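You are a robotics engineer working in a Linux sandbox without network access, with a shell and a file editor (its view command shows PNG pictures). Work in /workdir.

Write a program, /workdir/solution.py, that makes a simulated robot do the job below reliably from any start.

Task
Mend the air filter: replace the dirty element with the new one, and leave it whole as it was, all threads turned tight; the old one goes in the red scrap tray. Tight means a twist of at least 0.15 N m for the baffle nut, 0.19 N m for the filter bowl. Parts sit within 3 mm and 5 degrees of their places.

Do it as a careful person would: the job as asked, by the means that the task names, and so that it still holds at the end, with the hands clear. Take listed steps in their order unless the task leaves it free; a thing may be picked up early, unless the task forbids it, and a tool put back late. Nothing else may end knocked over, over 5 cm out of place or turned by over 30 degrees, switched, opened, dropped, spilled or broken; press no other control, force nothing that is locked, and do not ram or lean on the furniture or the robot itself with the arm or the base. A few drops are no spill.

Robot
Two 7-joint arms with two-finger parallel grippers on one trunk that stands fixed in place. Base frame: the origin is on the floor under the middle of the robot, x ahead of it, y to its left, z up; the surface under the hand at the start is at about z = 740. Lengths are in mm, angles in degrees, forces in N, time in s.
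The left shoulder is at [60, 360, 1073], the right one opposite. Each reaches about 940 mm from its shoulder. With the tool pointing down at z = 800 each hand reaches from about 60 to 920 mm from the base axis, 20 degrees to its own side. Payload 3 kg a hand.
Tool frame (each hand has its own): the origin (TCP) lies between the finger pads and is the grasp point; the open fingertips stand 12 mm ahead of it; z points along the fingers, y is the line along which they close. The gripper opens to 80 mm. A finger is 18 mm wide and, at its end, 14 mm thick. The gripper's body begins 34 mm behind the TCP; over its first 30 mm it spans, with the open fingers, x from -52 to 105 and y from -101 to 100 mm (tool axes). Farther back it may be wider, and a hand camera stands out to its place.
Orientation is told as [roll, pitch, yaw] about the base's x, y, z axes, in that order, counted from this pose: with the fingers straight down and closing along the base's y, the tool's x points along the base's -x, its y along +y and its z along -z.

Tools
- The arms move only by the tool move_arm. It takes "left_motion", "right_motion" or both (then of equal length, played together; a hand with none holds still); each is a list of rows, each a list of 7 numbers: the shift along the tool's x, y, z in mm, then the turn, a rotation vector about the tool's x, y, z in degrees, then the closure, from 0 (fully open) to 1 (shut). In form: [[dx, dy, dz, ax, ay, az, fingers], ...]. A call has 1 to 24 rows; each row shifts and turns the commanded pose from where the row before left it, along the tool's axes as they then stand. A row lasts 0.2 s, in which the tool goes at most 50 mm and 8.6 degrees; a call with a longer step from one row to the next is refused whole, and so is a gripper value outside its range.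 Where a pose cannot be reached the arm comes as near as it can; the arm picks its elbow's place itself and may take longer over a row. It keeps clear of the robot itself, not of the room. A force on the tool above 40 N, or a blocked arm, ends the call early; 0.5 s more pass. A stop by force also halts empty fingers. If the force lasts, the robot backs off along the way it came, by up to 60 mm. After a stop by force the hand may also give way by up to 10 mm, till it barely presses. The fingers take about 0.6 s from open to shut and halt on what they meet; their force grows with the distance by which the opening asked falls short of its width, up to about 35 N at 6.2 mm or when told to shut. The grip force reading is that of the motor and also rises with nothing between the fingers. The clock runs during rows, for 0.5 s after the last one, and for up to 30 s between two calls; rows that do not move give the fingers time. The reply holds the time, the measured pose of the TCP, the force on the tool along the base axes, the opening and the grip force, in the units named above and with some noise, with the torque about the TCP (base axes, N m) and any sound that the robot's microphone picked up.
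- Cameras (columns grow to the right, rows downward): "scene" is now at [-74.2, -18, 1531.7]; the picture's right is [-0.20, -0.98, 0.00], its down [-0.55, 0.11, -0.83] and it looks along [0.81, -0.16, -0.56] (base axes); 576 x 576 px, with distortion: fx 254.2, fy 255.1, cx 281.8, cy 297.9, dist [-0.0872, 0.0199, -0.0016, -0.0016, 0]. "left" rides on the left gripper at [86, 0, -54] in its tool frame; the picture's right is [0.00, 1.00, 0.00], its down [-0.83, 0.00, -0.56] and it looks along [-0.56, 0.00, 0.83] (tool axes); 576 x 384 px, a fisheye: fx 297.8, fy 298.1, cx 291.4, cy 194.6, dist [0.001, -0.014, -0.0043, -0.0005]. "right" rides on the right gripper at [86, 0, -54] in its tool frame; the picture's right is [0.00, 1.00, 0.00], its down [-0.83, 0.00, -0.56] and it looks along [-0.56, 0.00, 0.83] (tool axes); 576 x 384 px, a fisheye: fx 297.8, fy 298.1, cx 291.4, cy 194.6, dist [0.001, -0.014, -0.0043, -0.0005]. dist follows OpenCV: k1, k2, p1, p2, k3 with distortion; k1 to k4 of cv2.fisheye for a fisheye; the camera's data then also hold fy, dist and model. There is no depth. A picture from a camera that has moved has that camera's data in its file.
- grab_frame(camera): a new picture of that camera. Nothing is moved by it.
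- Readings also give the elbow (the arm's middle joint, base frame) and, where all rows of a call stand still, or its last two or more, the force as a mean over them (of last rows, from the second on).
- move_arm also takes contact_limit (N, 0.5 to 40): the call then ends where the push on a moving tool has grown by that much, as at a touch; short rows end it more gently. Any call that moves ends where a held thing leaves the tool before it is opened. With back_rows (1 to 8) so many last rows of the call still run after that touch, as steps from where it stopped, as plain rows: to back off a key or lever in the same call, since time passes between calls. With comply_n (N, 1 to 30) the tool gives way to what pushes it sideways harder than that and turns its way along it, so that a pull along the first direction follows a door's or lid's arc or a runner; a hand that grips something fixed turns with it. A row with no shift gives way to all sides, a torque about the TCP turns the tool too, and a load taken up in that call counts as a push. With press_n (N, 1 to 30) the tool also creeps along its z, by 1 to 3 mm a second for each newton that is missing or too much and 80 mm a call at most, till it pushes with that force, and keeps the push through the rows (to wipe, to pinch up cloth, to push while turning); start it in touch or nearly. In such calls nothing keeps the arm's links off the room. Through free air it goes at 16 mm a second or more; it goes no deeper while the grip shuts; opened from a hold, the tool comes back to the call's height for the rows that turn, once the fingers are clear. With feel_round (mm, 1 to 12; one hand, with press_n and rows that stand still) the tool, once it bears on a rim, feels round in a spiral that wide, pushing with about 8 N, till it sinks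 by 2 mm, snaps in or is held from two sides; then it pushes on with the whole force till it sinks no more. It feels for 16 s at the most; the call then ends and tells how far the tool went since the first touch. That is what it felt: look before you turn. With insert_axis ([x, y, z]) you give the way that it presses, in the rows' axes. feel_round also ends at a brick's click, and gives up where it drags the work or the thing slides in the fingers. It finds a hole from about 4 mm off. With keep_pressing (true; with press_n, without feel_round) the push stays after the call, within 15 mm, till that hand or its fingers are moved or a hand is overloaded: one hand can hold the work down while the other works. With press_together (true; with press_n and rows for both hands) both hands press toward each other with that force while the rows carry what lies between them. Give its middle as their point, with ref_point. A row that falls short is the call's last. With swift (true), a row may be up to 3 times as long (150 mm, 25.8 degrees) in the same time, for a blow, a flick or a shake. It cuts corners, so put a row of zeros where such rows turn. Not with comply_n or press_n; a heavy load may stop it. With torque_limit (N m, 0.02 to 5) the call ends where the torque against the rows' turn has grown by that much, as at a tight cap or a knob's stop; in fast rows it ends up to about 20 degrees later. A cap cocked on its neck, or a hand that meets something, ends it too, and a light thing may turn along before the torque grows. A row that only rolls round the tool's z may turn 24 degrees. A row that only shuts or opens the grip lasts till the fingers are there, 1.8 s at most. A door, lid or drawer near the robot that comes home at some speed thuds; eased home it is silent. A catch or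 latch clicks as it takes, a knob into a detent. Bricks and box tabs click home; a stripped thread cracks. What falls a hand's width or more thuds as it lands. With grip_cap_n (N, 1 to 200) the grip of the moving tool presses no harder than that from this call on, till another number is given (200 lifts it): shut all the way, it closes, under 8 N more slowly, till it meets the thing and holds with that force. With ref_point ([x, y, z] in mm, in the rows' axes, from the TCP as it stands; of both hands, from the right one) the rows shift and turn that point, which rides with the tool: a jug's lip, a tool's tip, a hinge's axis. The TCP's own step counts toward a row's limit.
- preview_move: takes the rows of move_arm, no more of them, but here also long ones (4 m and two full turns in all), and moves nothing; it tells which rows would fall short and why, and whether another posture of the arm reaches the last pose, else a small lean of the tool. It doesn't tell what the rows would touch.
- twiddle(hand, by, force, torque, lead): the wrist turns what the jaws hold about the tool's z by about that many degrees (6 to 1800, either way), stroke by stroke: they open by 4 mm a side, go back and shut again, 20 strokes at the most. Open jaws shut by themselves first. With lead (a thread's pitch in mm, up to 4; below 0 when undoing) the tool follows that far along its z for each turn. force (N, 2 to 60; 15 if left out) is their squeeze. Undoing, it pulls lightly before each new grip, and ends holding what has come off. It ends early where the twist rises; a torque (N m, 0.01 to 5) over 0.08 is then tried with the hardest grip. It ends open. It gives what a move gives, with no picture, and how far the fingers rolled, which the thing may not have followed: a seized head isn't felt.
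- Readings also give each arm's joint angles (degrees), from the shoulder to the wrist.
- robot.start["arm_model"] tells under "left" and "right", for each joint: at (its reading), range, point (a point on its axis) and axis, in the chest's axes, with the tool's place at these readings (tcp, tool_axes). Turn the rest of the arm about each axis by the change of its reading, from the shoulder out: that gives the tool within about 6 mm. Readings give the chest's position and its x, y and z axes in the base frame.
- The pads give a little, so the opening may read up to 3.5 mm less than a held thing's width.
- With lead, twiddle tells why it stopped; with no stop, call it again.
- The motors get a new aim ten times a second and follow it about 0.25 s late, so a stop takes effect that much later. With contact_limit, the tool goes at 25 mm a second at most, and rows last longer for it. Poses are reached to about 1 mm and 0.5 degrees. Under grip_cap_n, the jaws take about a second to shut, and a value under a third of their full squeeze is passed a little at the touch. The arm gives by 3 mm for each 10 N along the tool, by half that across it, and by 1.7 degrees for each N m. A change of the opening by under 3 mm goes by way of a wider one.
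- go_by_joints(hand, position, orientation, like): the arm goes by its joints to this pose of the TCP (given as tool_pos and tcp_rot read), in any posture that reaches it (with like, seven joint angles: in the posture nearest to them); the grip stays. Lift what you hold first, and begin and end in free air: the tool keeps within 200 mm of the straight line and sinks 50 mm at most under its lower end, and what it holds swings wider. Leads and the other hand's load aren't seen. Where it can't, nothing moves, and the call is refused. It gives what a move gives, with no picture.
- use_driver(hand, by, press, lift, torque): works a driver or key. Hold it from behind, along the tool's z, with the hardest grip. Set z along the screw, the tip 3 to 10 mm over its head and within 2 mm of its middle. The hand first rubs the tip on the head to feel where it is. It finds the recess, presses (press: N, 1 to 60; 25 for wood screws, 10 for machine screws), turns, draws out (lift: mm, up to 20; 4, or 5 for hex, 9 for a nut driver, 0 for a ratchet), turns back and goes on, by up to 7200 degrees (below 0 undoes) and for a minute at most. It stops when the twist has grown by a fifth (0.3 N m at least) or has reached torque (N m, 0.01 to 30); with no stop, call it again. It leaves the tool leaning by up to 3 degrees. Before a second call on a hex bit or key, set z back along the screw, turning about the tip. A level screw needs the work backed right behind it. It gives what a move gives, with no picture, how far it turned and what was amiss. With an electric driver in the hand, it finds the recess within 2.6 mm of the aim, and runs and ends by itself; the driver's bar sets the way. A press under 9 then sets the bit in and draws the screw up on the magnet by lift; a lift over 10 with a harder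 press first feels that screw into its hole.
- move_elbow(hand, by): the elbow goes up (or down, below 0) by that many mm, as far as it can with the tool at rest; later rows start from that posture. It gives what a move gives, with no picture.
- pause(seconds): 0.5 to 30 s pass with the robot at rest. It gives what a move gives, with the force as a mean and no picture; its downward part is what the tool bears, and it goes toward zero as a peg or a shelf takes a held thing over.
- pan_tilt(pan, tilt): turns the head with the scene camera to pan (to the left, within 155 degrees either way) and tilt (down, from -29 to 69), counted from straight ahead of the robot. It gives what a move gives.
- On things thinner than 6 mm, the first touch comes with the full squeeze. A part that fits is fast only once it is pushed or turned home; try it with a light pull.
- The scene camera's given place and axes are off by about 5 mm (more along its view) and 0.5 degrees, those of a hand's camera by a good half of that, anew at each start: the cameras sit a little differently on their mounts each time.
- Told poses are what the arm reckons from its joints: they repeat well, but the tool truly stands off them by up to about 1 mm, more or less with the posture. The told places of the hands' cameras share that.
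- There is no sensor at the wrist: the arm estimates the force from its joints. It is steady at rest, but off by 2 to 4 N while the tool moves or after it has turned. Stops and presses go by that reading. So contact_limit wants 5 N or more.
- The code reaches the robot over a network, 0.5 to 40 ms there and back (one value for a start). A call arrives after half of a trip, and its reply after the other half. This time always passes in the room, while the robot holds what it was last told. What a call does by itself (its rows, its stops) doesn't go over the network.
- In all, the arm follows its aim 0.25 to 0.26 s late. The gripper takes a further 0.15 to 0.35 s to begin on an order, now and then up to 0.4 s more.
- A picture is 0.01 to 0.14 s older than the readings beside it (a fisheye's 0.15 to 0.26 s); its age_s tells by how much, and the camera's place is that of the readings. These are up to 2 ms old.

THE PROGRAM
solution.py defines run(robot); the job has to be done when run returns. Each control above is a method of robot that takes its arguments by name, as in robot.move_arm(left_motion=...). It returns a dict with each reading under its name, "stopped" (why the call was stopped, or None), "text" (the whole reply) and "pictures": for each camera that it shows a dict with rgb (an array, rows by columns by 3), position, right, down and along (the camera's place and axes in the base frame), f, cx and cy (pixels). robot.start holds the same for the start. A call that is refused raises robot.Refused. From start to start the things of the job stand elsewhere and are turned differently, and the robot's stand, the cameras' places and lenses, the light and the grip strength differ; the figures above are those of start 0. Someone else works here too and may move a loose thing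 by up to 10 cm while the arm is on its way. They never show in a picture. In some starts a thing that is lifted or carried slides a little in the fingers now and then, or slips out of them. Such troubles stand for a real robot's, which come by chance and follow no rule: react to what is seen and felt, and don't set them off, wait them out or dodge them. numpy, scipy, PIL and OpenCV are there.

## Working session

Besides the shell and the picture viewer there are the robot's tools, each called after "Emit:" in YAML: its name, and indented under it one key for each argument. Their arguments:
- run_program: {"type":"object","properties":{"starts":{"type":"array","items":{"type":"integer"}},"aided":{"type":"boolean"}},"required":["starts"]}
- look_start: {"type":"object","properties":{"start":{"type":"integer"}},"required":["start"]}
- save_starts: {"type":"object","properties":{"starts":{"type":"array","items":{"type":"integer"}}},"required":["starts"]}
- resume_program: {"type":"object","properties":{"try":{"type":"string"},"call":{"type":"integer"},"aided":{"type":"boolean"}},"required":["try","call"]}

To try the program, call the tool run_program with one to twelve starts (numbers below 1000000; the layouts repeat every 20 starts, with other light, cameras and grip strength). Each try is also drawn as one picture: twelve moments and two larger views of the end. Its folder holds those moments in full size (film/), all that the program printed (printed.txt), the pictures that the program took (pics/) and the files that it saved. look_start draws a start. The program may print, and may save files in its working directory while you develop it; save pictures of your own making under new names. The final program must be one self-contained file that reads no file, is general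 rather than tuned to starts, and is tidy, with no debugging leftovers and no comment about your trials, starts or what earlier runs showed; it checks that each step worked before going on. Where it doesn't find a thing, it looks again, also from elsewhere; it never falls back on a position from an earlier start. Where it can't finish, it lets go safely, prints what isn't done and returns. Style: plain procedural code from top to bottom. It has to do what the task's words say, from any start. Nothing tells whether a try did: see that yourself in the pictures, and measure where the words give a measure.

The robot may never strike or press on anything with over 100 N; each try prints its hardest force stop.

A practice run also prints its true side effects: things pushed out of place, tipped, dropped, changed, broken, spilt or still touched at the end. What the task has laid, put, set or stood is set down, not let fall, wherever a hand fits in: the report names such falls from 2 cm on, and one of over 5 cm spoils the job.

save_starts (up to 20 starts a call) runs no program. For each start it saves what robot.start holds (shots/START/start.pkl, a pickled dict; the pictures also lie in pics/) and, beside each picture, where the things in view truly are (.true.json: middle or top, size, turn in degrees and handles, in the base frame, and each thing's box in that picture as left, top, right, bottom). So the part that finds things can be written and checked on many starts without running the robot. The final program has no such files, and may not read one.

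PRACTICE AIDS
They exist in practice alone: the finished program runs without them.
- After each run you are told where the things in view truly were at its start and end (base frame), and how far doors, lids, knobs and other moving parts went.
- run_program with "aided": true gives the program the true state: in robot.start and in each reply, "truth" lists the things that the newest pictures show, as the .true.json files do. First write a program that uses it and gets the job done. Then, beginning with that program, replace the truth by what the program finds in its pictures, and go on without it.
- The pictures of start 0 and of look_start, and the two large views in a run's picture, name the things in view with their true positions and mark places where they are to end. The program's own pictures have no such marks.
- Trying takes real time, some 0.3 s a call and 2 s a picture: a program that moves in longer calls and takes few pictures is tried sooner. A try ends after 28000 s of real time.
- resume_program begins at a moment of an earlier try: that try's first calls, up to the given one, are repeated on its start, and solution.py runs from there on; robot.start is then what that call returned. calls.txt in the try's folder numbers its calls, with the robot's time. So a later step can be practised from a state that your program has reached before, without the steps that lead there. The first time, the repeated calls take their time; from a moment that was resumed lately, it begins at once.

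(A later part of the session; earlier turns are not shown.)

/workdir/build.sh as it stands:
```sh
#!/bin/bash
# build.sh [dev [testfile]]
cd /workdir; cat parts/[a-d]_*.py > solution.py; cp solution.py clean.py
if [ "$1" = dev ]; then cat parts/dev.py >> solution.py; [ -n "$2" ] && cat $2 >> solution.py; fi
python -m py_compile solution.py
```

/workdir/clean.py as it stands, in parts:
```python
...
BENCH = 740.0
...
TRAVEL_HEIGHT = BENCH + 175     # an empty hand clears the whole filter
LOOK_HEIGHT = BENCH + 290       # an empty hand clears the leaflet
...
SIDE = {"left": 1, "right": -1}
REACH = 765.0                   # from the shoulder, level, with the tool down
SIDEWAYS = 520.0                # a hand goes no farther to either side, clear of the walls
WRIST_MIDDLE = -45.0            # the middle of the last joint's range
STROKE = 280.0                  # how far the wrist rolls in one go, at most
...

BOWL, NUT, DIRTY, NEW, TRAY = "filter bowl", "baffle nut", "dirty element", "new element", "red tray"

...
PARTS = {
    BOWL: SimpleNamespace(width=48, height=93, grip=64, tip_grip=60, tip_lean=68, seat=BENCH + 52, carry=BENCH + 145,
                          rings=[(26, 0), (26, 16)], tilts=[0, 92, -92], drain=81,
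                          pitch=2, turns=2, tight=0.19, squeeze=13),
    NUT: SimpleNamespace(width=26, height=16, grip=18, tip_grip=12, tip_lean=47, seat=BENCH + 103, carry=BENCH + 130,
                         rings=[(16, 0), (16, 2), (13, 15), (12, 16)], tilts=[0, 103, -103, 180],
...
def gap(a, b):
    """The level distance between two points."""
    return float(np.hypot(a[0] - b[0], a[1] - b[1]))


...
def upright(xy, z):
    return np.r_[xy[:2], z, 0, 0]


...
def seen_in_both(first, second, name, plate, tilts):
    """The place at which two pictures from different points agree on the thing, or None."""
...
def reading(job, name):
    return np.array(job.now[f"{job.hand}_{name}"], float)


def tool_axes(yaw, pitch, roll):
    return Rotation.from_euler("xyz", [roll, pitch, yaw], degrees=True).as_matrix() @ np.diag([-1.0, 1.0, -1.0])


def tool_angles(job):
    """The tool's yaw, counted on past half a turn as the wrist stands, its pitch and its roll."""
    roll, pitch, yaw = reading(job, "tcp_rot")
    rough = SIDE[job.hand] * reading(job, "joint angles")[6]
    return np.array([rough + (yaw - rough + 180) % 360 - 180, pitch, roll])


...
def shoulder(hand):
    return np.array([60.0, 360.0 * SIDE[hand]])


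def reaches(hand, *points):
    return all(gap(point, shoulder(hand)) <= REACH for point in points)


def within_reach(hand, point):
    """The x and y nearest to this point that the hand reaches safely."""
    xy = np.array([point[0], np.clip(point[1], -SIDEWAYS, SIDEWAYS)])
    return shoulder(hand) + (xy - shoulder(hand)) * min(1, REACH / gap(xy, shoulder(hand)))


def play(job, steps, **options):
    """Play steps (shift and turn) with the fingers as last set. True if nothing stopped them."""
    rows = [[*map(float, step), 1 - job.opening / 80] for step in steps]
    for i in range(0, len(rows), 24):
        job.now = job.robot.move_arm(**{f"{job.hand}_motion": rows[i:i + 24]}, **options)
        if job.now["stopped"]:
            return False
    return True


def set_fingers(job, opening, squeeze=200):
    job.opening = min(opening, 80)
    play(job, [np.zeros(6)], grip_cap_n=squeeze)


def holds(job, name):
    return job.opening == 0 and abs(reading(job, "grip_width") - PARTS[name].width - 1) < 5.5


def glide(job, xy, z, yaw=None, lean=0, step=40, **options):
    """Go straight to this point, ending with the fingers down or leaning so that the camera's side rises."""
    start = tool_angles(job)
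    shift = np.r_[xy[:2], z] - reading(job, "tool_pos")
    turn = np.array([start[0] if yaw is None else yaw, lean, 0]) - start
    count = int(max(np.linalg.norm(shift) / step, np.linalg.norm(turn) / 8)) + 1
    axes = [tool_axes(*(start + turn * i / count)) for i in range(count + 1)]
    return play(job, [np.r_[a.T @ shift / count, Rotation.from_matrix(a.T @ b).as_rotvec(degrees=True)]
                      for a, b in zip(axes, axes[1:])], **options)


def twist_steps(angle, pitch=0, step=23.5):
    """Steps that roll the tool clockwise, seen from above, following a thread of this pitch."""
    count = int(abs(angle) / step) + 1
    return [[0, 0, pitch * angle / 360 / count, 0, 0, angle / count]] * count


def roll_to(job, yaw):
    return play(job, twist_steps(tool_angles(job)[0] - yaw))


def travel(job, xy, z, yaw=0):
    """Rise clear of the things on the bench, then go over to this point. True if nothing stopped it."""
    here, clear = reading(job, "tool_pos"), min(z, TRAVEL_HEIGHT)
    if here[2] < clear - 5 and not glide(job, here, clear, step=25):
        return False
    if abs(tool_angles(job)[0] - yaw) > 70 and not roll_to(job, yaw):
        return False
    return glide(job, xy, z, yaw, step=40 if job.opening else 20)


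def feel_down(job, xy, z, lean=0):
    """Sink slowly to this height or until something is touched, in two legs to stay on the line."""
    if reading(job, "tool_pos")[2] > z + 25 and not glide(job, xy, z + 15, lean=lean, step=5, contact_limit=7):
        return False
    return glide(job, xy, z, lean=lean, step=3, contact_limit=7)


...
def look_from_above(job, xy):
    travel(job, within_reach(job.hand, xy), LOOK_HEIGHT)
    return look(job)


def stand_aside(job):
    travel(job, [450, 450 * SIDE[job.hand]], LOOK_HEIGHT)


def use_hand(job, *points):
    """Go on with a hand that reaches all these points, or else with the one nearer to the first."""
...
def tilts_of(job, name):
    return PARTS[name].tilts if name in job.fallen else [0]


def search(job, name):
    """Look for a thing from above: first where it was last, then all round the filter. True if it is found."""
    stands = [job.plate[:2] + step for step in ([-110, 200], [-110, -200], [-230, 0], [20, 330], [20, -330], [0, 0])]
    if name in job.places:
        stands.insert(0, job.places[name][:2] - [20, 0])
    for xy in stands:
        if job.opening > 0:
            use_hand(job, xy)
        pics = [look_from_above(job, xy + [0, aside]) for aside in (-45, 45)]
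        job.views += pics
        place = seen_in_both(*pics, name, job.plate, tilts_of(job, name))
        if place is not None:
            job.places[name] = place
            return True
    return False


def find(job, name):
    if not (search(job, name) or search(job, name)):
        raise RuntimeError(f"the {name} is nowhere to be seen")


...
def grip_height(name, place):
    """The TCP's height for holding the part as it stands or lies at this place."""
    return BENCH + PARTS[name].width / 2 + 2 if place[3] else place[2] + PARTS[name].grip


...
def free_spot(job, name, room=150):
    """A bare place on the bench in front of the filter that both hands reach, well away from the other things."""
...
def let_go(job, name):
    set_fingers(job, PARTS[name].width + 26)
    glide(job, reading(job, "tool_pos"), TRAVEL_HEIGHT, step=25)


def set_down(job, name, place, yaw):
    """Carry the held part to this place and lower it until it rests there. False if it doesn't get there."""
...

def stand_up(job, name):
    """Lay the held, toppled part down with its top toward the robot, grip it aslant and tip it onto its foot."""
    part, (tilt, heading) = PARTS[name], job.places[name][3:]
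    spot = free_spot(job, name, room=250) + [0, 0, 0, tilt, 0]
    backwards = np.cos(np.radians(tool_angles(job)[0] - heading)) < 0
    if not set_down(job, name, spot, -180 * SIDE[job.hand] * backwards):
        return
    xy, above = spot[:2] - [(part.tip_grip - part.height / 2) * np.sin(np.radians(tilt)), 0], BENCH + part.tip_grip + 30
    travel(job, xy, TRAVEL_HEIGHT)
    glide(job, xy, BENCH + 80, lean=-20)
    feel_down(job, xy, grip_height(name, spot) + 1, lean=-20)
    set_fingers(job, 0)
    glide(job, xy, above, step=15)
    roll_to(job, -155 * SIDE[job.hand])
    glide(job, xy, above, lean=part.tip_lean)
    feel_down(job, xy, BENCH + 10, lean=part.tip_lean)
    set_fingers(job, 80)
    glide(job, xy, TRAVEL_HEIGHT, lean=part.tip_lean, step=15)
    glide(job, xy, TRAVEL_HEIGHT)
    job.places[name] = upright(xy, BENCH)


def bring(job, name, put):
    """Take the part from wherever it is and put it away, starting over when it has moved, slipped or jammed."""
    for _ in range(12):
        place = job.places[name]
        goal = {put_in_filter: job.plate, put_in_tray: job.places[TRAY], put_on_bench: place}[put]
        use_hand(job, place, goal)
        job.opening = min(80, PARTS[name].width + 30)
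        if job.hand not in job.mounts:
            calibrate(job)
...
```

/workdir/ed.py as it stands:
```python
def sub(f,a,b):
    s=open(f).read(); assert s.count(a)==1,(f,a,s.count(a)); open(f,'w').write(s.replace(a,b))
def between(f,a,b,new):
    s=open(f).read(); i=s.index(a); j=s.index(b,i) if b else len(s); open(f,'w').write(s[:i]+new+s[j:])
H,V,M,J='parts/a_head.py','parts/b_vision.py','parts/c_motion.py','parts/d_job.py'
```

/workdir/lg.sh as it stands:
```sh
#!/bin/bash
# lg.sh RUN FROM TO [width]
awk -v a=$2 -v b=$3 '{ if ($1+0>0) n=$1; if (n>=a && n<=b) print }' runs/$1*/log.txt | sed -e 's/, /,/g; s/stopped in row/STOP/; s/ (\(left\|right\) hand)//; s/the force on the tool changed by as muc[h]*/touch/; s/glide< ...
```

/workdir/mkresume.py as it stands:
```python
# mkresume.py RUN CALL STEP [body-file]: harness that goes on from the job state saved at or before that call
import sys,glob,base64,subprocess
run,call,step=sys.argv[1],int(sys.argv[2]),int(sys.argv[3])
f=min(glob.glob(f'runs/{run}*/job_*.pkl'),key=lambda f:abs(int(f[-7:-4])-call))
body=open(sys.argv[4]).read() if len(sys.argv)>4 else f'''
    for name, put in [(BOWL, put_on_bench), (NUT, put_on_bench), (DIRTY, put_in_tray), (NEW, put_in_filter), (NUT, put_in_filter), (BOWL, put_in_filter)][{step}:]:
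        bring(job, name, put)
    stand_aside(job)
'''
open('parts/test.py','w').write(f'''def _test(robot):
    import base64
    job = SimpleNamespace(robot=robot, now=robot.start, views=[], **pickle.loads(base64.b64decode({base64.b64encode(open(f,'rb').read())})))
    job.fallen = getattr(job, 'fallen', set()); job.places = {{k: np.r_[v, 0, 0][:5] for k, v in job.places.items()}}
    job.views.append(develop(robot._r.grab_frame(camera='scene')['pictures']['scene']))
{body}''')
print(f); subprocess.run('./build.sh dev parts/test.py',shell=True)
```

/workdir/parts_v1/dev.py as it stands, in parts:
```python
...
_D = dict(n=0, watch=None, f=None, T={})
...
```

View /tmp/a.png

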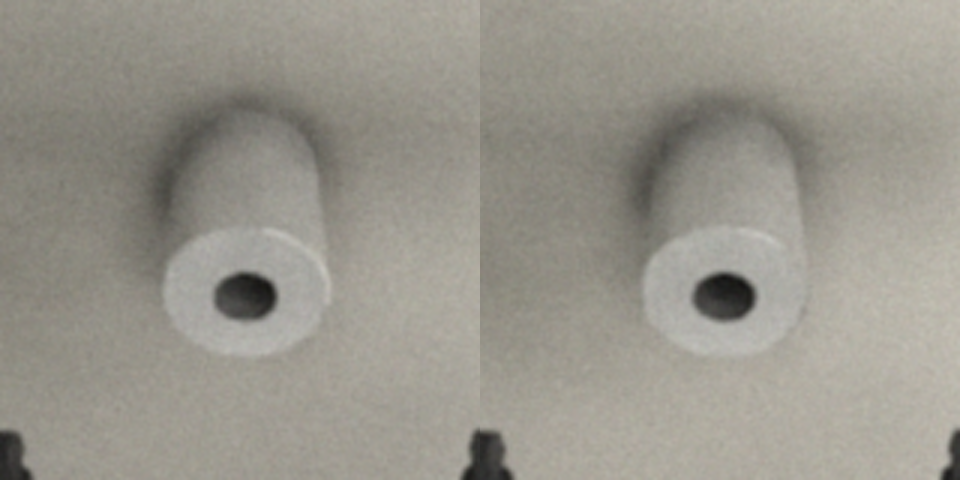

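```bash
cd /workdir && python - <<'E'
from ed import *
between(J,'def stand_up(','def bring(','''def stand_up(job, name):
    """Lay the held, toppled part down with its top toward the robot, grip it aslant and tip it onto its foot."""
    part, (tilt, heading) = PARTS[name], job.places[name][3:]
    spot = free_spot(job, name, room=250) + [0, 0, 0, tilt, 0]
    backwards = np.cos(np.radians(tool_angles(job)[0] - heading)) < 0
    if not set_down(job, name, spot, -180 * SIDE[job.hand] * backwards):
        return
    xy = spot[:2] - [(part.tip_grip - part.height / 2) * np.sin(np.radians(tilt)), 0]
    travel(job, xy, TRAVEL_HEIGHT)
    glide(job, xy, BENCH + 80, lean=-20)
    feel_down(job, xy, grip_height(name, spot) + 1, lean=-20)
    set_fingers(job, 0)
    if holds(job, name) and glide(job, xy, BENCH + part.tip_grip + 30, step=15):
        roll_to(job, -155 * SIDE[job.hand])
        glide(job, xy, BENCH + part.tip_grip + 30, lean=part.tip_lean)
        feel_down(job, xy, BENCH + 10, lean=part.tip_lean)
    set_fingers(job, 80)
    glide(job, xy, TRAVEL_HEIGHT, lean=tool_angles(job)[1], step=15)
    glide(job, xy, LOOK_HEIGHT)
    straighten_arm(job)


''')
sub(M,'def stand_aside(','''def straighten_arm(job):
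    """Take up the posture in which the arm began, with the hand where it is, high over the bench."""
    roll_to(job, 0)
    try:
        job.now = job.robot.go_by_joints(hand=job.hand, position=reading(job, "tool_pos").tolist(),
                                         orientation=[0, 0, 0], like=job.robot.start[f"{job.hand}_joint angles"])
    except job.robot.Refused:
        print("The arm stays in its posture.")


def stand_aside(''')
E
cat > body.txt <<'E'
    job.robot.start = dict(job.robot.start, **{'right_joint angles': [6.7, -11.0, 5.1, 135.1, 1.1, 55.7, 10.9], 'left_joint angles': [18.7, -0.6, 4.8, 115.0, 0.0, 65.6, 23.5]})
    let_go(job, DIRTY); job.fallen.add(DIRTY); job.places[DIRTY] = upright(reading(job, "tool_pos"), BENCH); find(job, DIRTY)
    bring(job, DIRTY, put_in_tray)
    bring(job, NEW, put_in_filter)
    for name, yaw2 in ((NUT, 40), (BOWL, 110)):
        lay(job, name, job.places[name], yaw2 * -SIDE[job.hand]); print(_D['T'][name])
        bring(job, name, put_in_filter)
    stand_aside(job)
def lay(job, name, at, yaw2):
    g, L = {BOWL: (62, 66), NEW: (33, 55), DIRTY: (33, 55), NUT: (15, 45)}[name]
    job.opening = min(80, PARTS[name].width + 30)
    travel(job, at, 915, -155 * SIDE[job.hand]); glide(job, at, 915, lean=L); glide(job, at, 740 + g + 45, lean=L)
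    glide(job, at, 740 + g, lean=L, step=4, contact_limit=7); set_fingers(job, 0)
    glide(job, at, 740 + g + 30, lean=L); glide(job, at, 740 + g + 30); roll_to(job, yaw2)
    glide(job, at, 740 + g + 25, lean=-20 - 25 * (name == NUT)); glide(job, at, 750, lean=-20 - 25 * (name == NUT), step=4, contact_limit=7)
    set_fingers(job, PARTS[name].width + 26); glide(job, at, 850, lean=-20); glide(job, at, 915)
    job.fallen.add(name)
E
python mkresume.py 020_start39 123 2 body.txt; ./lg.sh 020_start39 120 124
```

```text
runs/020_start39/job_124.pkl
120 183.3 r travel<put_in_tray [670.3,-364.5,903.7] [-0.1,0.1,-0.3] F [-0.3,-1.8,-0.3] Tz -0.02 w 0.0 j7 4.2 ('dir',679,-213,753,15,90) (703,-90,-90) ['heard: thud','STOP 8: the held thing l
121 184.4 r fing<let_go [670.4,-364.1,903.6] [-0.1,0.2,-0.3] F [-0.2,-1.8,-1.0] Tz -0.06 w 52.2 j7 4.2 ('dir',679,-213,753,15,90) (703,-90,-90) 
122 185.3 r let_go [670.4,-364.0,914.8] [-0.1,0.1,-0.3] F [0.1,-2.4,-0.7] Tz -0.16 w 52.2 j7 3.9 ('dir',679,-213,753,15,90) (703,-90,-90) 
123 186.4 r travel<lfa [669.7,-371.4,1030.0] [0.2,-0.3,0.2] F [-0.2,-0.4,-1.2] Tz -0.03 w 52.2 j7 0.5 ('dir',679,-213,753,15,90) (703,-90,-90) 
```

Emit:
resume_program:
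  try: "020_start39"
  call: 123
  aided: true

```text
start 39: the program ran to its end; ended at 954 s after 525 calls; force stops 0; side effects: none; picture: runs/028_start39/film.png
truly, at the start (base frame, mm): new element middle [587.0, 154.0, 758.0], turned 152.0 degrees; baffle nut middle [703.0, -90.0, 851.0], turned -90.0 degrees; filter bowl middle [703.0, -90.0, 839.0], turned -90.0 degrees; dirty element middle [703.0, -90.0, 825.0], turned -90.0 degrees; red scrap tray top [672.0, -368.0, 745.0], turned -79.0 degrees; white spares tray middle [707.0, 182.0, 747.0], turned -93.0 degrees; red scrap tray middle [672.0, -368.0, 752.0], turned -79.0 degrees; orange t-shirt middle [702.0, 441.0, 780.0], its own corners (two of the hem, then the upper outer ends) [[746.0, 382.0, 745.0], [698.0, 418.0, 745.0], [709.0, 540.0, 745.0], [785.0, 402.0, 745.0]], the middle of its top edge [695.0, 466.0, 801.0], 17% lying open; shirt basket middle [700.0, 445.0, 765.0], turned -90.0 degrees; filter head middle [703.0, -90.0, 795.0], turned -90.0 degrees; blue t-shirt middle [702.0, -619.0, 780.0], its own corners (two of the hem, then the upper outer ends) [[746.0, -678.0, 745.0], [698.0, -642.0, 745.0], [709.0, -520.0, 745.0], [785.0, -658.0, 745.0]], the middle of its top edge [695.0, -594.0, 801.0], 17% lying open; shirt basket middle [700.0, -615.0, 765.0], turned -90.0 degrees; leaflet middle [922.0, -39.0, 873.0], turned -101.0 degrees
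truly, at the end (base frame, mm): new element middle [702.0, -89.0, 825.0], turned -76.0 degrees; baffle nut middle [703.0, -90.0, 851.0], turned -128.0 degrees; filter bowl middle [703.0, -90.0, 839.0], turned -106.0 degrees; dirty element middle [672.0, -367.0, 763.0], turned 130.0 degrees; red scrap tray top [672.0, -368.0, 745.0], turned -79.0 degrees; orange t-shirt middle [702.0, 441.0, 780.0], its own corners (two of the hem, then the upper outer ends) [[746.0, 382.0, 745.0], [698.0, 418.0, 745.0], [709.0, 540.0, 745.0], [785.0, 402.0, 745.0]], the middle of its top edge [695.0, 466.0, 801.0], 17% lying open; red scrap tray middle [672.0, -368.0, 752.0], turned -79.0 degrees; shirt basket middle [700.0, 445.0, 765.0], turned -90.0 degrees; blue t-shirt middle [702.0, -619.0, 780.0], its own corners (two of the hem, then the upper outer ends) [[746.0, -678.0, 745.0], [698.0, -642.0, 745.0], [709.0, -520.0, 745.0], [785.0, -658.0, 745.0]], the middle of its top edge [695.0, -594.0, 801.0], 17% lying open; shirt basket middle [700.0, -615.0, 765.0], turned -90.0 degrees
Looking where the dirty element has got to.
Looking where the new element has got to.
The arm stays in its posture.
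Looking where the new element has got to.
{'name': 'baffle nut', 'centre': [520.0, -9.0, 748.0], 'size': [32.0, 32.0, 16.0], 'yaw': -59.0, 'tilt': 180, 'foot_top_z': [740.0, 756.0]}
Looking where the baffle nut has got to.
Looking where the baffle nut has got to.
The baffle nut is tight at 0.31 N m.
{'name': 'filter bowl', 'centre': [555.0, -136.0, 765.0], 'size': [52.0, 52.0, 93.0], 'yaw': 18.0, 'tilt': 92, 'foot_top_z': [726.0, 804.0]}
Looking where the filter bowl has got to.
The filter bowl is tight at 0.69 N m.
```

```bash
cd /workdir; python ev.py 028; grep -n "straighten" runs/028_start39/log.txt | cut -c1-200; grep -n -i "refus\|go_by" runs/028_start39/calls.txt | cut -c1-300
```

```text
== runs/028_start39
1:HAND r | 1:head [703, -90, -90] set_fingers<let_go | 5:+search | 36:STOP glide<feel_down<stand_up dir 428,-268,761,127,163 | 49:+search | 86:SLIP travel<hover_ove new 628,231,753,164,90 | 91:+search | 116:STOP glide<feel_down<grip_on_bench new 628,231,753,164,90 | 117:HAND l | 135:STOP glide<feel_down<stand_up new 431,-269,760,-75,12 | 144:+search | 152:HAND r | 156:+++++++search | 193:feel new [-1.0, -1.5, -31.9] | 207:STOP glide<lay baf 548,15,772,-50,89 | 218:+++search | 266:STOP glide<feel_down<stand_up baf 509,88,755,22,113 | 276:+search | 308:STOP glide<feel_down<stand_up baf 499,91,756,87,35 | 318:+search | 410:STOP glide<lay fil 558,-135,769,23,86 | 422:+++search | 459:STOP glide<feel_down<stand_up fil 469,31,788,107,3 | 469:+search
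36:40 247.4 r roll_to<straighten_arm<stand_up [429.0, -269.6, 1029.0] [-0.1, -0.3, -0.9] F [2.0, -3.9, 4.1] Tz 0.12 w 80.0 j7 10.3 ('dir', 417, -263, 758, 130, 180) (703, -90, -90) 
37:41 248.3 r straighten_arm<stand_up [428.3, -269.8, 1029.0] [-0.1, -0.2, 0.1] F [1.5, -3.2, 2.1] Tz 0.22 w 80.0 j7 6.3 ('dir', 417, -263, 758, 130, 180) (703, -90, -90) 
119:139 383.0 l roll_to<straighten_arm<stand_up [429.8, -269.2, 963.5] [14.1, -28.3, -2.6] F [3.0, 0.0, 0.4] Tz 0.2 w 80.0 j7 83.6 ('new', 425, -271, 758, -76, 0) (703, -90, -90) 
227:270 571.7 r roll_to<straighten_arm<stand_up [502.9, 90.7, 1029.7] [0.0, 0.0, -0.5] F [1.3, -4.0, 3.6] Tz 0.14 w 80.0 j7 47.5 ('baf', 511, 98, 755, 48, 103) (703, -90, -90) 
228:271 572.4 r straighten_arm<stand_up [503.0, 90.5, 1029.9] [0.0, -0.1, 0.0] F [1.6, -3.5, 3.2] Tz 0.08 w 80.0 j7 47.1 ('baf', 511, 98, 755, 48, 103) (703, -90, -90) 
265:312 631.6 r roll_to<straighten_arm<stand_up [499.6, 90.8, 1029.8] [-0.2, 0.2, -0.7] F [1.9, -3.1, 1.3] Tz 0.03 w 79.5 j7 50.4 ('baf', 499, 90, 748, 91, 0) (703, -90, -90) 
266:313 632.7 r straighten_arm<stand_up [499.5, 90.7, 1029.3] [-0.1, 0.2, -0.1] F [2.2, -4.6, 1.2] Tz -0.12 w 79.5 j7 47.4 ('baf', 499, 90, 748, 91, 0) (703, -90, -90) 
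398:463 865.3 r roll_to<straighten_arm<stand_up [468.8, 29.9, 1030.2] [0.0, 0.0, -0.2] F [2.4, -5.3, 1.2] Tz -0.5 w 79.8 j7 46.1 ('fil', 467, 31, 786, 107, 0) (703, -90, -90) 
399:464 866.6 r straighten_arm<stand_up [469.0, 29.5, 1030.4] [0.0, 0.0, 0.1] F [2.9, -4.8, 1.9] Tz -0.34 w 79.8 j7 44.0 ('fil', 467, 31, 786, 107, 0) (703, -90, -90) 
165:165 248.3 s go_by_joints
395:395 572.4 s go_by_joints
437:437 632.7 s go_by_joints
588:588 866.6 s go_by_joints
```

View /workdir/runs/028_start39/film.png

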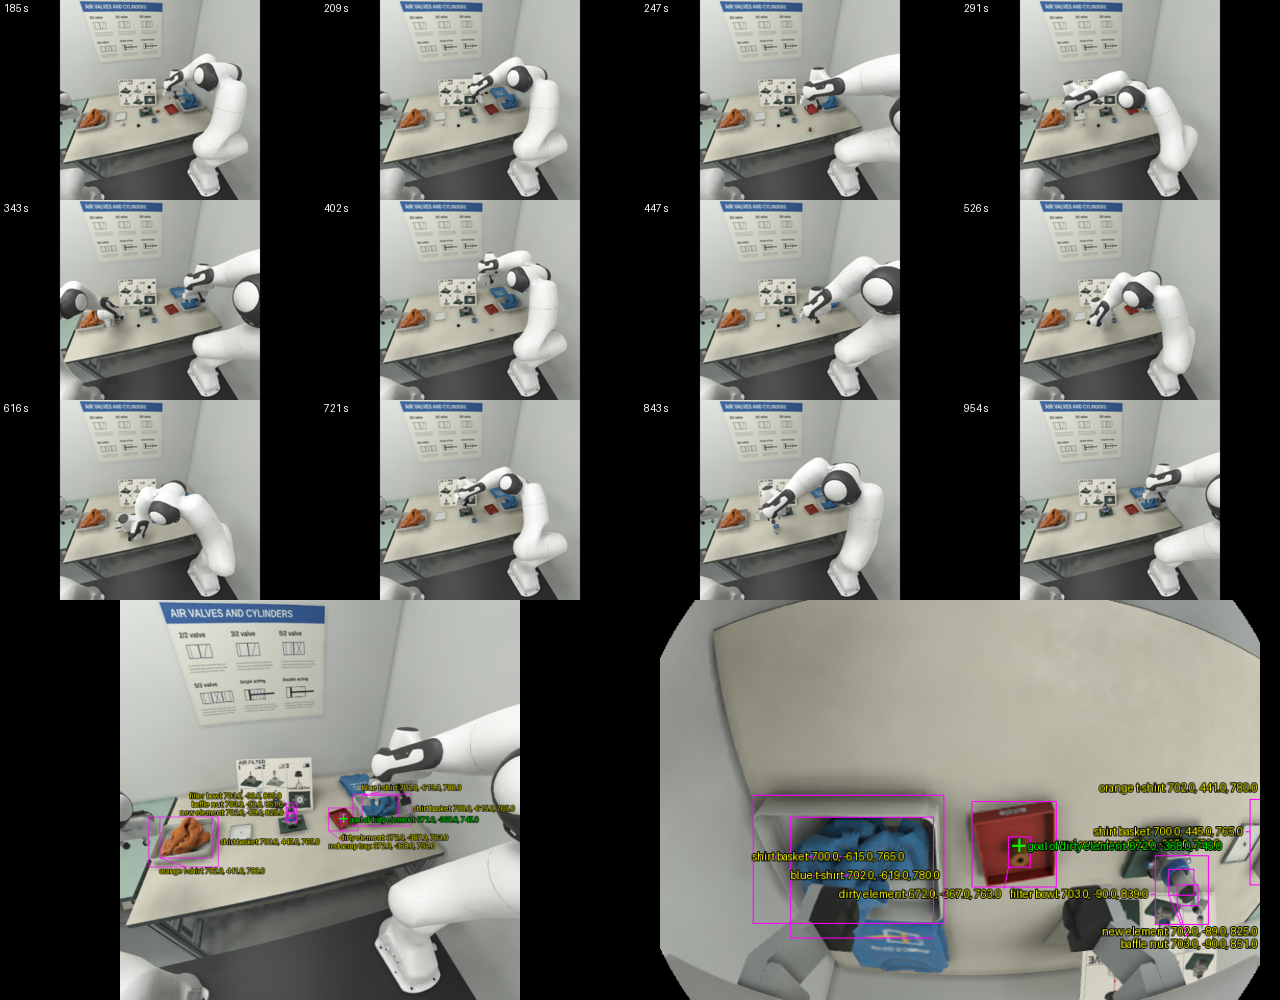

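```bash
cd /workdir && ./lg.sh 028 130 182 150 | grep -v "fing<let_go" ; echo; ./lg.sh 028 372 404 150; echo;  ./lg.sh 028 492 525 150
```

```text
130 366.4 l feel_down<stand_up [429.8,-269.8,756.6] [0.4,-20.0,-0.2] F [-0.9,-0.2,0.1] Tz 0.15 w 52.5 j7 85.7 ('new',442,-269,753,90,90) (703,-90,-90)
131 368.1 l fing<stand_up [429.9,-269.1,756.4] [-0.1,-19.9,-0.1] F [-0.4,0.3,0.0] Tz 0.1 w 24.9 j7 85.8 ('new',442,-269,753,90,90) (703,-90,-90) 
132 369.2 l stand_up [428.9,-269.4,801.2] [0.2,-0.2,-0.5] F [-1.5,-0.1,-1.5] Tz 0.02 w 24.9 j7 66.5 ('new',440,-269,793,85,66) (703,-90,-90) 
133 371.3 l roll_to<stand_up [429.5,-269.8,801.4] [0.0,0.1,-154.4] F [-2.2,0.0,-1.9] Tz -0.14 w 24.9 j7 -75.3 ('new',421,-274,794,-69,66) (703,-90,-90
134 373.2 l stand_up [430.2,-269.3,800.3] [0.7,55.0,-154.2] F [-3.9,-1.0,-0.7] Tz -0.09 w 24.9 j7 -49.6 ('new',431,-269,787,-76,11) (703,-90,-90) 
135 375.4 l feel_down<stand_up [430.0,-269.8,773.5] [-0.7,54.9,-154.7] F [-0.1,-0.8,1.4] Tz 0.03 w 24.9 j7 -49.8 ('new',431,-269,760,-75,12) (703,-90,
136 376.9 l fing<stand_up [429.9,-269.8,773.4] [-0.7,54.9,-154.7] F [0.3,-0.5,0.6] Tz 0.03 w 80.0 j7 -49.8 ('new',425,-271,758,-76,0) (703,-90,-90) 
137 379.5 l stand_up [429.8,-268.2,914.7] [0.1,55.2,-154.8] F [0.3,0.5,-0.9] Tz 0.03 w 80.0 j7 -55.5 ('new',425,-271,758,-76,0) (703,-90,-90) 
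138 380.9 l stand_up [428.4,-270.0,963.2] [-0.6,31.9,-155.6] F [-2.4,0.3,-5.5] Tz -0.35 w 80.0 j7 -67.6 ('new',425,-271,758,-76,0) (703,-90,-90) ['lef
139 383.0 l roll_to<straighten_arm<stand_up [429.8,-269.2,963.5] [14.1,-28.3,-2.6] F [3.0,0.0,0.4] Tz 0.2 w 80.0 j7 83.6 ('new',425,-271,758,-76,0) (7
141 385.0 l let_go [430.1,-269.3,963.4] [14.2,-27.8,-2.8] F [2.8,-0.2,1.0] Tz 0.19 w 51.9 j7 83.1 ('new',425,-271,758,-76,0) (703,-90,-90) ['left hand
142 385.8 l travel<lfa [430.1,-269.2,963.2] [14.2,-27.8,-2.8] F [2.7,-0.3,0.7] Tz 0.22 w 51.9 j7 83.1 ('new',425,-271,758,-76,0) (703,-90,-90) ['left 
144 pic look<lfa<search [702.9 -89.3   0.4] [ 430.1 -269.3  740.     0.     0. ]
145 387.5 l travel<lfa [430.1,-269.2,963.3] [14.2,-27.8,-2.8] F [2.5,-0.3,0.6] Tz 0.19 w 51.9 j7 83.1 ('new',425,-271,758,-76,0) (703,-90,-90) ['left 
147 pic look<lfa<search [702.9 -89.3   0.4] [ 430.1 -269.3  740.     0.     0. ]
148 394.0 l travel<stand_aside [450.2,450.4,1026.6] [-0.5,-0.1,0.0] F [2.5,-0.4,0.6] Tz 0.21 w 51.9 j7 2.5 ('new',425,-271,758,-76,0)  
149 396.6 r travel<gob [778.7,-294.8,914.3] [0.1,0.1,-7.5] F [0.1,1.0,-2.1] Tz 0.25 w 55.7 j7 15.7 ('new',425,-271,758,-76,0) (703,-90,-90) 
151 pic look<gob [702.9 -89.3   0.4] [ 778.6 -295.7  740.    90.   172.1]
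153 400.1 r let_go [778.6,-295.7,914.6] [0.1,0.1,-8.0] F [-0.6,1.3,-2.0] Tz 0.11 w 51.6 j7 16.1 ('new',425,-271,758,-76,0) (703,-90,-90) 
154 401.6 r travel<lfa [758.5,-340.0,1031.0] [-0.2,0.0,0.0] F [-0.3,1.0,-2.3] Tz -0.14 w 51.6 j7 4.2 ('new',425,-271,758,-76,0) (703,-90,-90) 
156 pic look<lfa<search<find [702.9 -89.3   0.4] [ 778.6 -295.7  740.    90.   172.1]
157 403.8 r travel<lfa [757.4,-251.0,1029.6] [-0.3,0.0,-0.1] F [-0.3,0.9,-3.0] Tz -0.2 w 51.6 j7 12.1 ('new',425,-271,758,-76,0) (703,-90,-90) 
159 pic look<lfa<search<find [702.9 -89.3   0.4] [ 778.6 -295.7  740.    90.   172.1]
160 409.8 r travel<lfa [590.8,63.4,1029.8] [0.2,-0.2,0.3] F [-0.8,0.4,-2.2] Tz 0.18 w 51.6 j7 43.1 ('new',425,-271,758,-76,0) (703,-90,-90) 
162 pic look<lfa<search<find [702.9 -89.3   0.4] [ 778.6 -295.7  740.    90.   172.1]
163 412.2 r travel<lfa [592.1,156.3,1030.2] [-0.1,0.1,0.1] F [0.2,2.1,-1.7] Tz 0.22 w 51.6 j7 49.2 ('new',425,-271,758,-76,0) (703,-90,-90) 
165 pic look<lfa<search<find [702.9 -89.3   0.4] [ 778.6 -295.7  740.    90.   172.1]
166 419.2 r travel<lfa [593.2,-332.8,1030.4] [0.1,0.0,-0.2] F [0.7,1.0,-1.9] Tz 0.01 w 51.6 j7 3.1 ('new',425,-271,758,-76,0) (703,-90,-90) 
168 pic look<lfa<search<find [702.9 -89.3   0.4] [ 778.6 -295.7  740.    90.   172.1]
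169 422.1 r travel<lfa [592.3,-245.7,1030.5] [0.1,0.0,0.2] F [-1.8,1.3,-2.2] Tz 0.07 w 51.6 j7 12.1 ('new',425,-271,758,-76,0) (703,-90,-90) 
171 pic look<lfa<search<find [702.9 -89.3   0.4] [ 778.6 -295.7  740.    90.   172.1]
172 426.3 r travel<lfa [472.5,-133.9,1029.2] [-0.1,-0.3,0.0] F [0.2,1.1,-2.2] Tz 0.02 w 51.6 j7 26.2 ('new',425,-271,758,-76,0) (703,-90,-90) 
174 pic look<lfa<search<find [702.9 -89.3   0.4] [ 778.6 -295.7  740.    90.   172.1]
175 428.5 r travel<lfa [472.5,-44.2,1029.3] [-0.1,-0.1,0.0] F [0.0,0.3,-3.1] Tz 0.01 w 51.6 j7 36.9 ('new',425,-271,758,-76,0) (703,-90,-90) 
177 pic look<lfa<search<find [702.9 -89.3   0.4] [ 778.6 -295.7  740.    90.   172.1]
178 432.9 r travel<gob [425.5,-270.8,915.7] [0.0,-0.1,0.0] F [-0.5,1.8,-2.5] Tz 0.11 w 55.7 j7 11.5 ('new',425,-271,758,-76,0) (703,-90,-90) 
180 pic look<gob [702.9 -89.3   0.4] [ 425.2 -271.6  740.     0.     9.9]
181 435.4 r gob [424.9,-271.2,820.8] [-0.1,0.2,0.0] F [1.2,1.9,-1.8] Tz -0.12 w 55.7 j7 15.6 ('new',425,-271,758,-76,0) (703,-90,-90) 

372 730.9 r roll_to<regrip<screw_on [703.4,-89.2,862.2] [0.0,0.0,-155.4] F [-0.6,2.6,-2.5] Tz -0.14 w 42.3 j7 -163.4 ('baf',703,-90,852,32,0) (703,-90
373 731.6 r regrip<screw_on [703.5,-89.7,861.9] [0.0,-0.1,-156.0] F [-0.6,3.3,-2.8] Tz -0.11 w 42.3 j7 -163.0 ('baf',703,-90,852,32,0) (703,-90,-90) 
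374 733.3 r fing<regrip<screw_on [703.6,-89.9,861.9] [-0.1,0.0,-156.0] F [3.1,3.0,-3.1] Tz -0.31 w 25.5 j7 -163.0 ('baf',703,-90,852,32,0) (703,-90,-9
375 736.5 r turn_part<screw_on<pif [702.7,-89.5,861.1] [0.0,-0.3,-45.9] F [-3.2,-2.0,1.8] Tz 0.38 w 25.5 j7 65.3 ('baf',703,-90,852,142,0) (703,-90,-9
376 738.0 r fing<regrip<screw_on [702.7,-89.5,861.1] [0.0,-0.2,-46.0] F [-1.0,-0.8,-0.5] Tz 0.16 w 42.6 j7 65.4 ('baf',703,-90,852,142,0) (703,-90,-90
377 740.7 r roll_to<regrip<screw_on [703.2,-90.3,860.8] [-0.1,0.3,-154.6] F [-0.4,4.2,-3.1] Tz -0.16 w 42.6 j7 -164.1 ('baf',703,-90,852,142,0) (703,-
378 741.4 r regrip<screw_on [702.5,-89.0,861.9] [0.3,0.0,-155.0] F [-1.3,4.1,-3.8] Tz -0.06 w 42.6 j7 -163.4 ('baf',703,-90,852,142,0) (703,-90,-90) 
379 743.4 r fing<regrip<screw_on [703.2,-90.2,861.9] [0.3,-0.4,-155.1] F [-2.7,1.9,-1.4] Tz -0.03 w 25.5 j7 -163.6 ('baf',703,-90,852,142,0) (703,-90,
380 746.5 r turn_part<screw_on<pif [703.0,-90.1,861.2] [0.1,0.0,-44.3] F [-3.1,-4.3,3.6] Tz 0.27 w 25.5 j7 63.5 ('baf',703,-90,851,-107,0) (703,-90,-9
381 748.0 r fing<regrip<tighten [703.0,-90.1,861.2] [0.1,0.0,-44.3] F [-0.5,-1.2,0.9] Tz 0.24 w 42.3 j7 63.5 ('baf',703,-90,851,-107,0) (703,-90,-90) 
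382 750.7 r roll_to<regrip<tighten [702.4,-88.1,860.7] [0.3,0.1,-155.4] F [-0.2,3.8,-2.0] Tz -0.14 w 42.3 j7 -163.1 ('baf',703,-90,851,-107,0) (703,-9
383 751.5 r regrip<tighten [703.6,-90.1,860.8] [-0.1,-0.3,-155.8] F [-1.5,3.6,-2.9] Tz 0.0 w 42.3 j7 -163.3 ('baf',703,-90,851,-107,0) (703,-90,-90) 
384 753.1 r fing<regrip<tighten [703.6,-89.9,860.8] [-0.1,-0.3,-155.8] F [-1.3,3.3,-3.5] Tz -0.24 w 25.2 j7 -163.3 ('baf',703,-90,851,-107,0) (703,-90
385 753.8 r tighten<screw_on<pif [703.6,-90.0,860.7] [-0.1,-0.3,-162.9] F [-1.5,5.9,-2.9] Tz 0.03 w 25.2 j7 -156.8 ('baf',703,-90,851,-114,0) (703,-90
387 755.9 r fing<tighten<screw_on [703.7,-90.0,860.7] [0.0,-0.3,-162.9] F [-1.1,4.6,-1.8] Tz -0.03 w 38.3 j7 -156.7 ('baf',703,-90,851,-114,0) (703,-9
389 758.5 r fing<tighten<screw_on [703.6,-90.0,860.7] [0.0,-0.3,-162.9] F [-0.5,4.6,-1.3] Tz -0.23 w 25.2 j7 -156.7 ('baf',703,-90,851,-114,0) (703,-9
390 759.2 r tighten<screw_on<pif [703.7,-90.0,860.7] [0.1,-0.4,-169.9] F [-1.2,2.4,-2.5] Tz 0.0 w 25.2 j7 -150.2 ('baf',703,-90,851,-121,0) (703,-90,-
392 761.8 r fing<tighten<screw_on [703.6,-90.0,860.7] [-0.2,-0.3,-170.0] F [0.0,3.3,-2.2] Tz -0.22 w 38.3 j7 -150.2 ('baf',703,-90,851,-121,0) (703,-9
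394 764.0 r fing<tighten<screw_on [703.7,-90.0,860.7] [-0.1,-0.2,-170.0] F [0.6,4.4,-1.8] Tz -0.1 w 25.2 j7 -150.2 ('baf',703,-90,851,-121,0) (703,-90
395 764.7 r tighten<screw_on<pif [703.7,-90.1,860.7] [-0.1,-0.3,-176.6] F [-0.5,4.7,-3.0] Tz 0.24 w 25.2 j7 -144.1 ('baf',703,-90,851,-128,0) (703,-90
397 767.1 r fing<tighten<screw_on [703.7,-90.1,860.7] [-0.1,-0.3,-176.7] F [-0.5,4.7,-2.8] Tz -0.24 w 38.3 j7 -144.0 ('baf',703,-90,851,-128,0) (703,-
399 769.2 r fing<let_go<pif [703.7,-90.1,860.7] [-0.1,-0.3,-176.7] F [-0.4,4.4,-3.2] Tz -0.21 w 52.2 j7 -144.0 ('baf',703,-90,851,-128,0) (703,-90,-90
400 770.4 r let_go<pif [704.1,-90.9,914.8] [-0.1,-0.2,-176.8] F [-0.4,4.3,-3.2] Tz -0.07 w 52.2 j7 -145.3 ('baf',703,-90,851,-128,0) (703,-90,-90) 
401 771.7 r travel<lay [562.4,-149.0,914.2] [-0.2,0.6,154.6] F [-0.2,2.5,-2.1] Tz -0.06 w 78.3 j7 -120.8 ('fil',564,-150,786,102,0) (703,-90,-90) 
402 774.0 r lay [563.1,-149.3,915.1] [0.4,65.5,155.5] F [-3.7,3.6,-4.5] Tz -0.18 w 78.3 j7 -33.3 ('fil',564,-150,786,102,0) (703,-90,-90) 
403 774.9 r lay [563.0,-150.1,847.2] [-0.1,66.5,155.2] F [-2.9,3.3,-4.2] Tz -0.02 w 78.3 j7 -25.4 ('fil',564,-150,786,102,0) (703,-90,-90) 
404 777.9 r lay [563.2,-149.2,802.0] [0.3,65.9,155.5] F [0.4,0.3,2.8] Tz 0.02 w 78.3 j7 -22.2 ('fil',564,-150,786,102,0) (703,-90,-90) 

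492 904.3 r fing<regrip<screw_on [703.3,-90.1,859.3] [0.2,0.1,-1.8] F [1.0,-0.1,-0.4] Tz 0.16 w 64.1 j7 22.8 ('fil',703,-90,842,106,0) (703,-90,-90) 
493 906.7 r roll_to<regrip<screw_on [704.0,-90.3,859.1] [-0.1,0.0,-153.5] F [2.1,3.9,-0.5] Tz -0.06 w 64.1 j7 -166.6 ('fil',703,-90,842,106,0) (703,-9
494 907.5 r regrip<screw_on [702.9,-89.8,860.0] [-0.1,0.0,-153.9] F [2.0,3.9,-0.4] Tz -0.16 w 64.1 j7 -166.3 ('fil',703,-90,842,106,0) (703,-90,-90) 
495 909.6 r fing<regrip<screw_on [703.0,-90.0,859.8] [-0.1,0.0,-153.9] F [3.4,5.4,-0.6] Tz -0.18 w 47.6 j7 -166.3 ('fil',703,-90,842,106,0) (703,-90,-
496 912.9 r turn_part<screw_on<pif [702.9,-90.1,857.7] [0.0,0.0,-71.6] F [1.4,-2.1,1.2] Tz 0.21 w 47.6 j7 87.1 ('fil',703,-90,840,-172,0) (703,-90,-90
497 914.0 r fing<regrip<screw_on [702.9,-90.2,857.6] [0.0,0.0,-71.5] F [1.3,-1.8,-0.2] Tz 0.18 w 63.5 j7 87.0 ('fil',703,-90,840,-172,0) (703,-90,-90)
498 916.9 r roll_to<regrip<screw_on [702.4,-90.1,858.1] [0.0,0.2,-158.8] F [2.1,4.1,-2.0] Tz -0.11 w 63.5 j7 -161.5 ('fil',703,-90,840,-172,0) (703,-9
499 917.6 r regrip<screw_on [703.8,-89.4,857.2] [0.1,-0.5,-159.2] F [2.4,3.9,-2.0] Tz -0.01 w 63.5 j7 -161.4 ('fil',703,-90,840,-172,0) (703,-90,-90) 
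500 919.6 r fing<regrip<screw_on [703.9,-89.7,857.3] [0.1,-0.5,-159.2] F [2.0,4.0,-2.6] Tz -0.12 w 47.6 j7 -161.3 ('fil',703,-90,840,-172,0) (703,-90,
501 923.6 r turn_part<screw_on<pif [702.8,-89.6,855.5] [-0.3,0.0,-77.0] F [2.2,-5.1,1.4] Tz 0.0 w 47.6 j7 91.1 ('fil',703,-90,839,-87,0) (703,-90,-90)
502 925.5 r fing<regrip<tighten [703.0,-88.9,856.4] [-0.3,0.0,-77.0] F [2.4,-3.0,1.0] Tz 0.15 w 63.5 j7 91.2 ('fil',703,-90,839,-87,0) (703,-90,-90) 
503 928.4 r roll_to<regrip<tighten [703.3,-89.4,856.8] [0.1,-0.2,-159.8] F [1.9,5.6,-1.4] Tz 0.04 w 63.5 j7 -160.6 ('fil',703,-90,839,-87,0) (703,-90,
504 929.1 r regrip<tighten [703.2,-89.5,855.7] [0.0,-0.2,-160.5] F [2.9,4.8,-1.2] Tz -0.04 w 63.5 j7 -160.1 ('fil',703,-90,839,-87,0) (703,-90,-90) 
505 930.9 r fing<regrip<tighten [703.3,-89.8,855.8] [0.0,-0.2,-160.5] F [2.0,4.6,-1.1] Tz -0.04 w 47.0 j7 -160.1 ('fil',703,-90,839,-87,0) (703,-90,-9
506 931.6 r tighten<screw_on<pif [703.3,-89.8,855.7] [0.0,-0.2,-167.0] F [2.7,4.3,-1.5] Tz 0.03 w 47.0 j7 -154.0 ('fil',703,-90,839,-94,0) (703,-90,-9
508 934.2 r fing<tighten<screw_on [703.3,-89.8,855.8] [0.0,-0.2,-167.6] F [3.1,5.0,-1.8] Tz -0.13 w 60.0 j7 -153.6 ('fil',703,-90,839,-94,0) (703,-90,
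510 937.0 r fing<tighten<screw_on [703.3,-89.9,855.7] [0.0,-0.2,-167.5] F [3.3,5.0,-1.3] Tz -0.16 w 47.0 j7 -153.6 ('fil',703,-90,839,-94,0) (703,-90,
511 937.7 r tighten<screw_on<pif [703.3,-89.9,855.7] [0.0,-0.2,-174.0] F [2.1,4.5,-1.3] Tz 0.13 w 47.0 j7 -147.7 ('fil',703,-90,839,-100,0) (703,-90,-
513 939.8 r fing<tighten<screw_on [703.3,-89.9,855.7] [0.0,-0.2,-174.5] F [2.9,4.8,-1.7] Tz -0.11 w 60.0 j7 -147.2 ('fil',703,-90,839,-100,0) (703,-90
515 942.5 r fing<tighten<screw_on [703.3,-89.9,855.7] [0.0,-0.2,-174.5] F [3.5,5.0,-1.6] Tz -0.09 w 47.3 j7 -147.2 ('fil',703,-90,839,-100,0) (703,-90
516 943.2 r tighten<screw_on<pif [703.3,-89.9,855.7] [0.0,-0.2,179.8] F [2.8,4.2,-1.5] Tz 0.6 w 47.3 j7 -142.0 ('fil',703,-90,839,-106,0) (703,-90,-90
518 945.8 r fing<tighten<screw_on [703.3,-89.9,855.7] [0.0,-0.2,178.3] F [2.4,5.0,-1.8] Tz -0.07 w 60.3 j7 -140.6 ('fil',703,-90,839,-106,0) (703,-90,
520 947.9 r fing<let_go<pif [703.3,-89.9,855.7] [0.0,-0.2,178.3] F [2.1,5.1,-2.2] Tz -0.11 w 74.2 j7 -140.6 ('fil',703,-90,839,-106,0) (703,-90,-90) 
521 949.2 r let_go<pif [702.7,-89.5,914.8] [-0.1,0.0,178.3] F [2.7,5.4,-1.6] Tz -0.07 w 74.2 j7 -141.9 ('fil',703,-90,839,-106,0) (703,-90,-90) 
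522 951.3 r roll_to<travel<stand_aside [703.1,-89.3,915.0] [0.2,-0.1,-0.3] F [2.0,-0.8,0.7] Tz 0.22 w 74.2 j7 23.6  (703,-90,-90) 
523 954.2 r travel<stand_aside [452.8,-452.8,1030.4] [0.1,0.1,0.5] F [3.3,1.9,0.0] Tz 0.14 w 74.2 j7 -8.1   
```

```bash
cd /workdir && grep -E "^(138|141|142|145) " runs/028_start39/log.txt | sed 's/.*) \[/[/' ; grep -h -o "\['[a-z]* hand [^]]*" runs/0[12]*/log.txt | cut -c1-75 | sort | uniq -c; for f in runs/0[12]*/log.txt; do grep -H -E "\['[a-z]* hand " $f | cut -c1-110; done | head -40
```

```text
['left hand out of reach, approached as far as the arm can: row 4 (row 4']
['left hand out of reach, approached as far as the arm can: row 1 (row 1']
['left hand out of reach, approached as far as the arm can: row 1 (row 1']
['left hand out of reach, approached as far as the arm can: row 1 (row 1']
      3 ['left hand out of reach, approached as far as the arm can: row 1 (row 1'
      1 ['left hand out of reach, approached as far as the arm can: row 4 (row 4'
      1 ['right hand out of reach, approached as far as the arm can: row 1 (row '
      4 ['right hand out of reach, approached as far as the arm can: row 2 (row '
runs/026_start7/log.txt:51 61.8 r glide<travel<look_from_above [385.0, 259.5, 1030.2] [0.1, 0.0, -0.1] F [-0.6
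runs/026_start7/log.txt:95 125.2 r glide<travel<look_from_above [385.3, 259.0, 1029.1] [-0.3, -0.2, -0.2] F [-
runs/027_start7/log.txt:51 61.0 r glide<travel<look_from_above [385.0, 259.8, 1029.1] [-0.3, -0.2, -0.1] F [-3
runs/027_start7/log.txt:62 73.9 r glide<travel<look_from_above [395.3, 262.0, 1030.5] [0.0, -0.1, 0.0] F [-1.3
runs/027_start7/log.txt:65 76.9 r glide<travel<grip_on_bench [395.2, 261.9, 1029.1] [0.1, -0.1, 0.5] F [-0.6, 
runs/028_start39/log.txt:138 380.9 l glide<stand_up [428.4, -270.0, 963.2] [-0.6, 31.9, -155.6] F [-2.4, 0.3, 
runs/028_start39/log.txt:141 385.0 l glide<let_go [430.1, -269.3, 963.4] [14.2, -27.8, -2.8] F [2.8, -0.2, 1.0
runs/028_start39/log.txt:142 385.8 l glide<travel<look_from_above [430.1, -269.2, 963.2] [14.2, -27.8, -2.8] F
runs/028_start39/log.txt:145 387.5 l glide<travel<look_from_above [430.1, -269.2, 963.3] [14.2, -27.8, -2.8] F
```

```bash
cd /workdir && python - <<'E'
from ed import *
sub(H,'''SIDEWAYS = 520.0                # a hand goes no farther to either side, clear of the walls
''','''SIDEWAYS = 520.0                # a hand goes no farther to its own side, clear of the walls
ACROSS = 210.0                  # and no farther to the other side, clear of the idle hand
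''')
between(M,'def reaches(','def play(','''def within_reach(hand, point):
    """The x and y nearest to this point that the hand reaches safely."""
    xy = np.array([point[0], SIDE[hand] * np.clip(SIDE[hand] * point[1], -ACROSS, SIDEWAYS)])
    return shoulder(hand) + (xy - shoulder(hand)) * min(1, REACH / gap(xy, shoulder(hand)))


def reaches(hand, *points):
    return all(gap(point, within_reach(hand, point)) < 1 for point in points)


''')
between(M,'def glide(','def twist_steps(','''def glide(job, xy, z, yaw=None, lean=0, step=40, **options):
    """Go straight to this point, the fingers down or leaning so that the camera's side rises. True on arriving."""
    start, goal = tool_angles(job), np.r_[xy[:2], z]
    shift = goal - reading(job, "tool_pos")
    turn = np.array([start[0] if yaw is None else yaw, lean, 0]) - start
    count = int(max(np.linalg.norm(shift) / step, np.linalg.norm(turn) / 8)) + 1
    axes = [tool_axes(*(start + turn * i / count)) for i in range(count + 1)]
    steps = [np.r_[a.T @ shift / count, Rotation.from_matrix(a.T @ b).as_rotvec(degrees=True)]
             for a, b in zip(axes, axes[1:])]
    return play(job, steps, **options) and np.linalg.norm(goal - reading(job, "tool_pos")) < 12


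''')
sub(M,'[450, 450 * SIDE[job.hand]]','[400, 490 * SIDE[job.hand]]')
sub(M,'''go over to this point. True if nothing stopped it."""''','''go over to this point. True on arriving."""''')
between(J,'def search(','def find(','''def search(job, name):
    """Look for a thing from above: first where it was last, then all round the filter. True if it is found."""
    stands = list(job.plate[:2] + LOOKOUTS)
    if name in job.places:
        stands.insert(0, job.places[name][:2] - [20, 0])
    for xy in stands:
        if job.opening > 0:
            use_hand(job, xy)
        xy = within_reach(job.hand, xy - [0, 45 * SIDE[job.hand]])
        pics = [look_from_above(job, xy + [0, aside * SIDE[job.hand]]) for aside in (0, 90)]
        job.views += pics
        place = seen_in_both(*pics, name, job.plate, tilts_of(job, name))
        if place is not None:
            job.places[name] = place
            return True
    return False


''')
sub(H,'''BOWL, NUT, DIRTY, NEW, TRAY =''','''# Where a hand goes to look round, from the filter.
LOOKOUTS = np.array([[-110, 200], [-110, -200], [-230, 0], [20, 330], [20, -330], [0, 0], [-280, 300], [-280, -300]])

BOWL, NUT, DIRTY, NEW, TRAY =''')
E
./build.sh dev
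```

```text
(no output)
```

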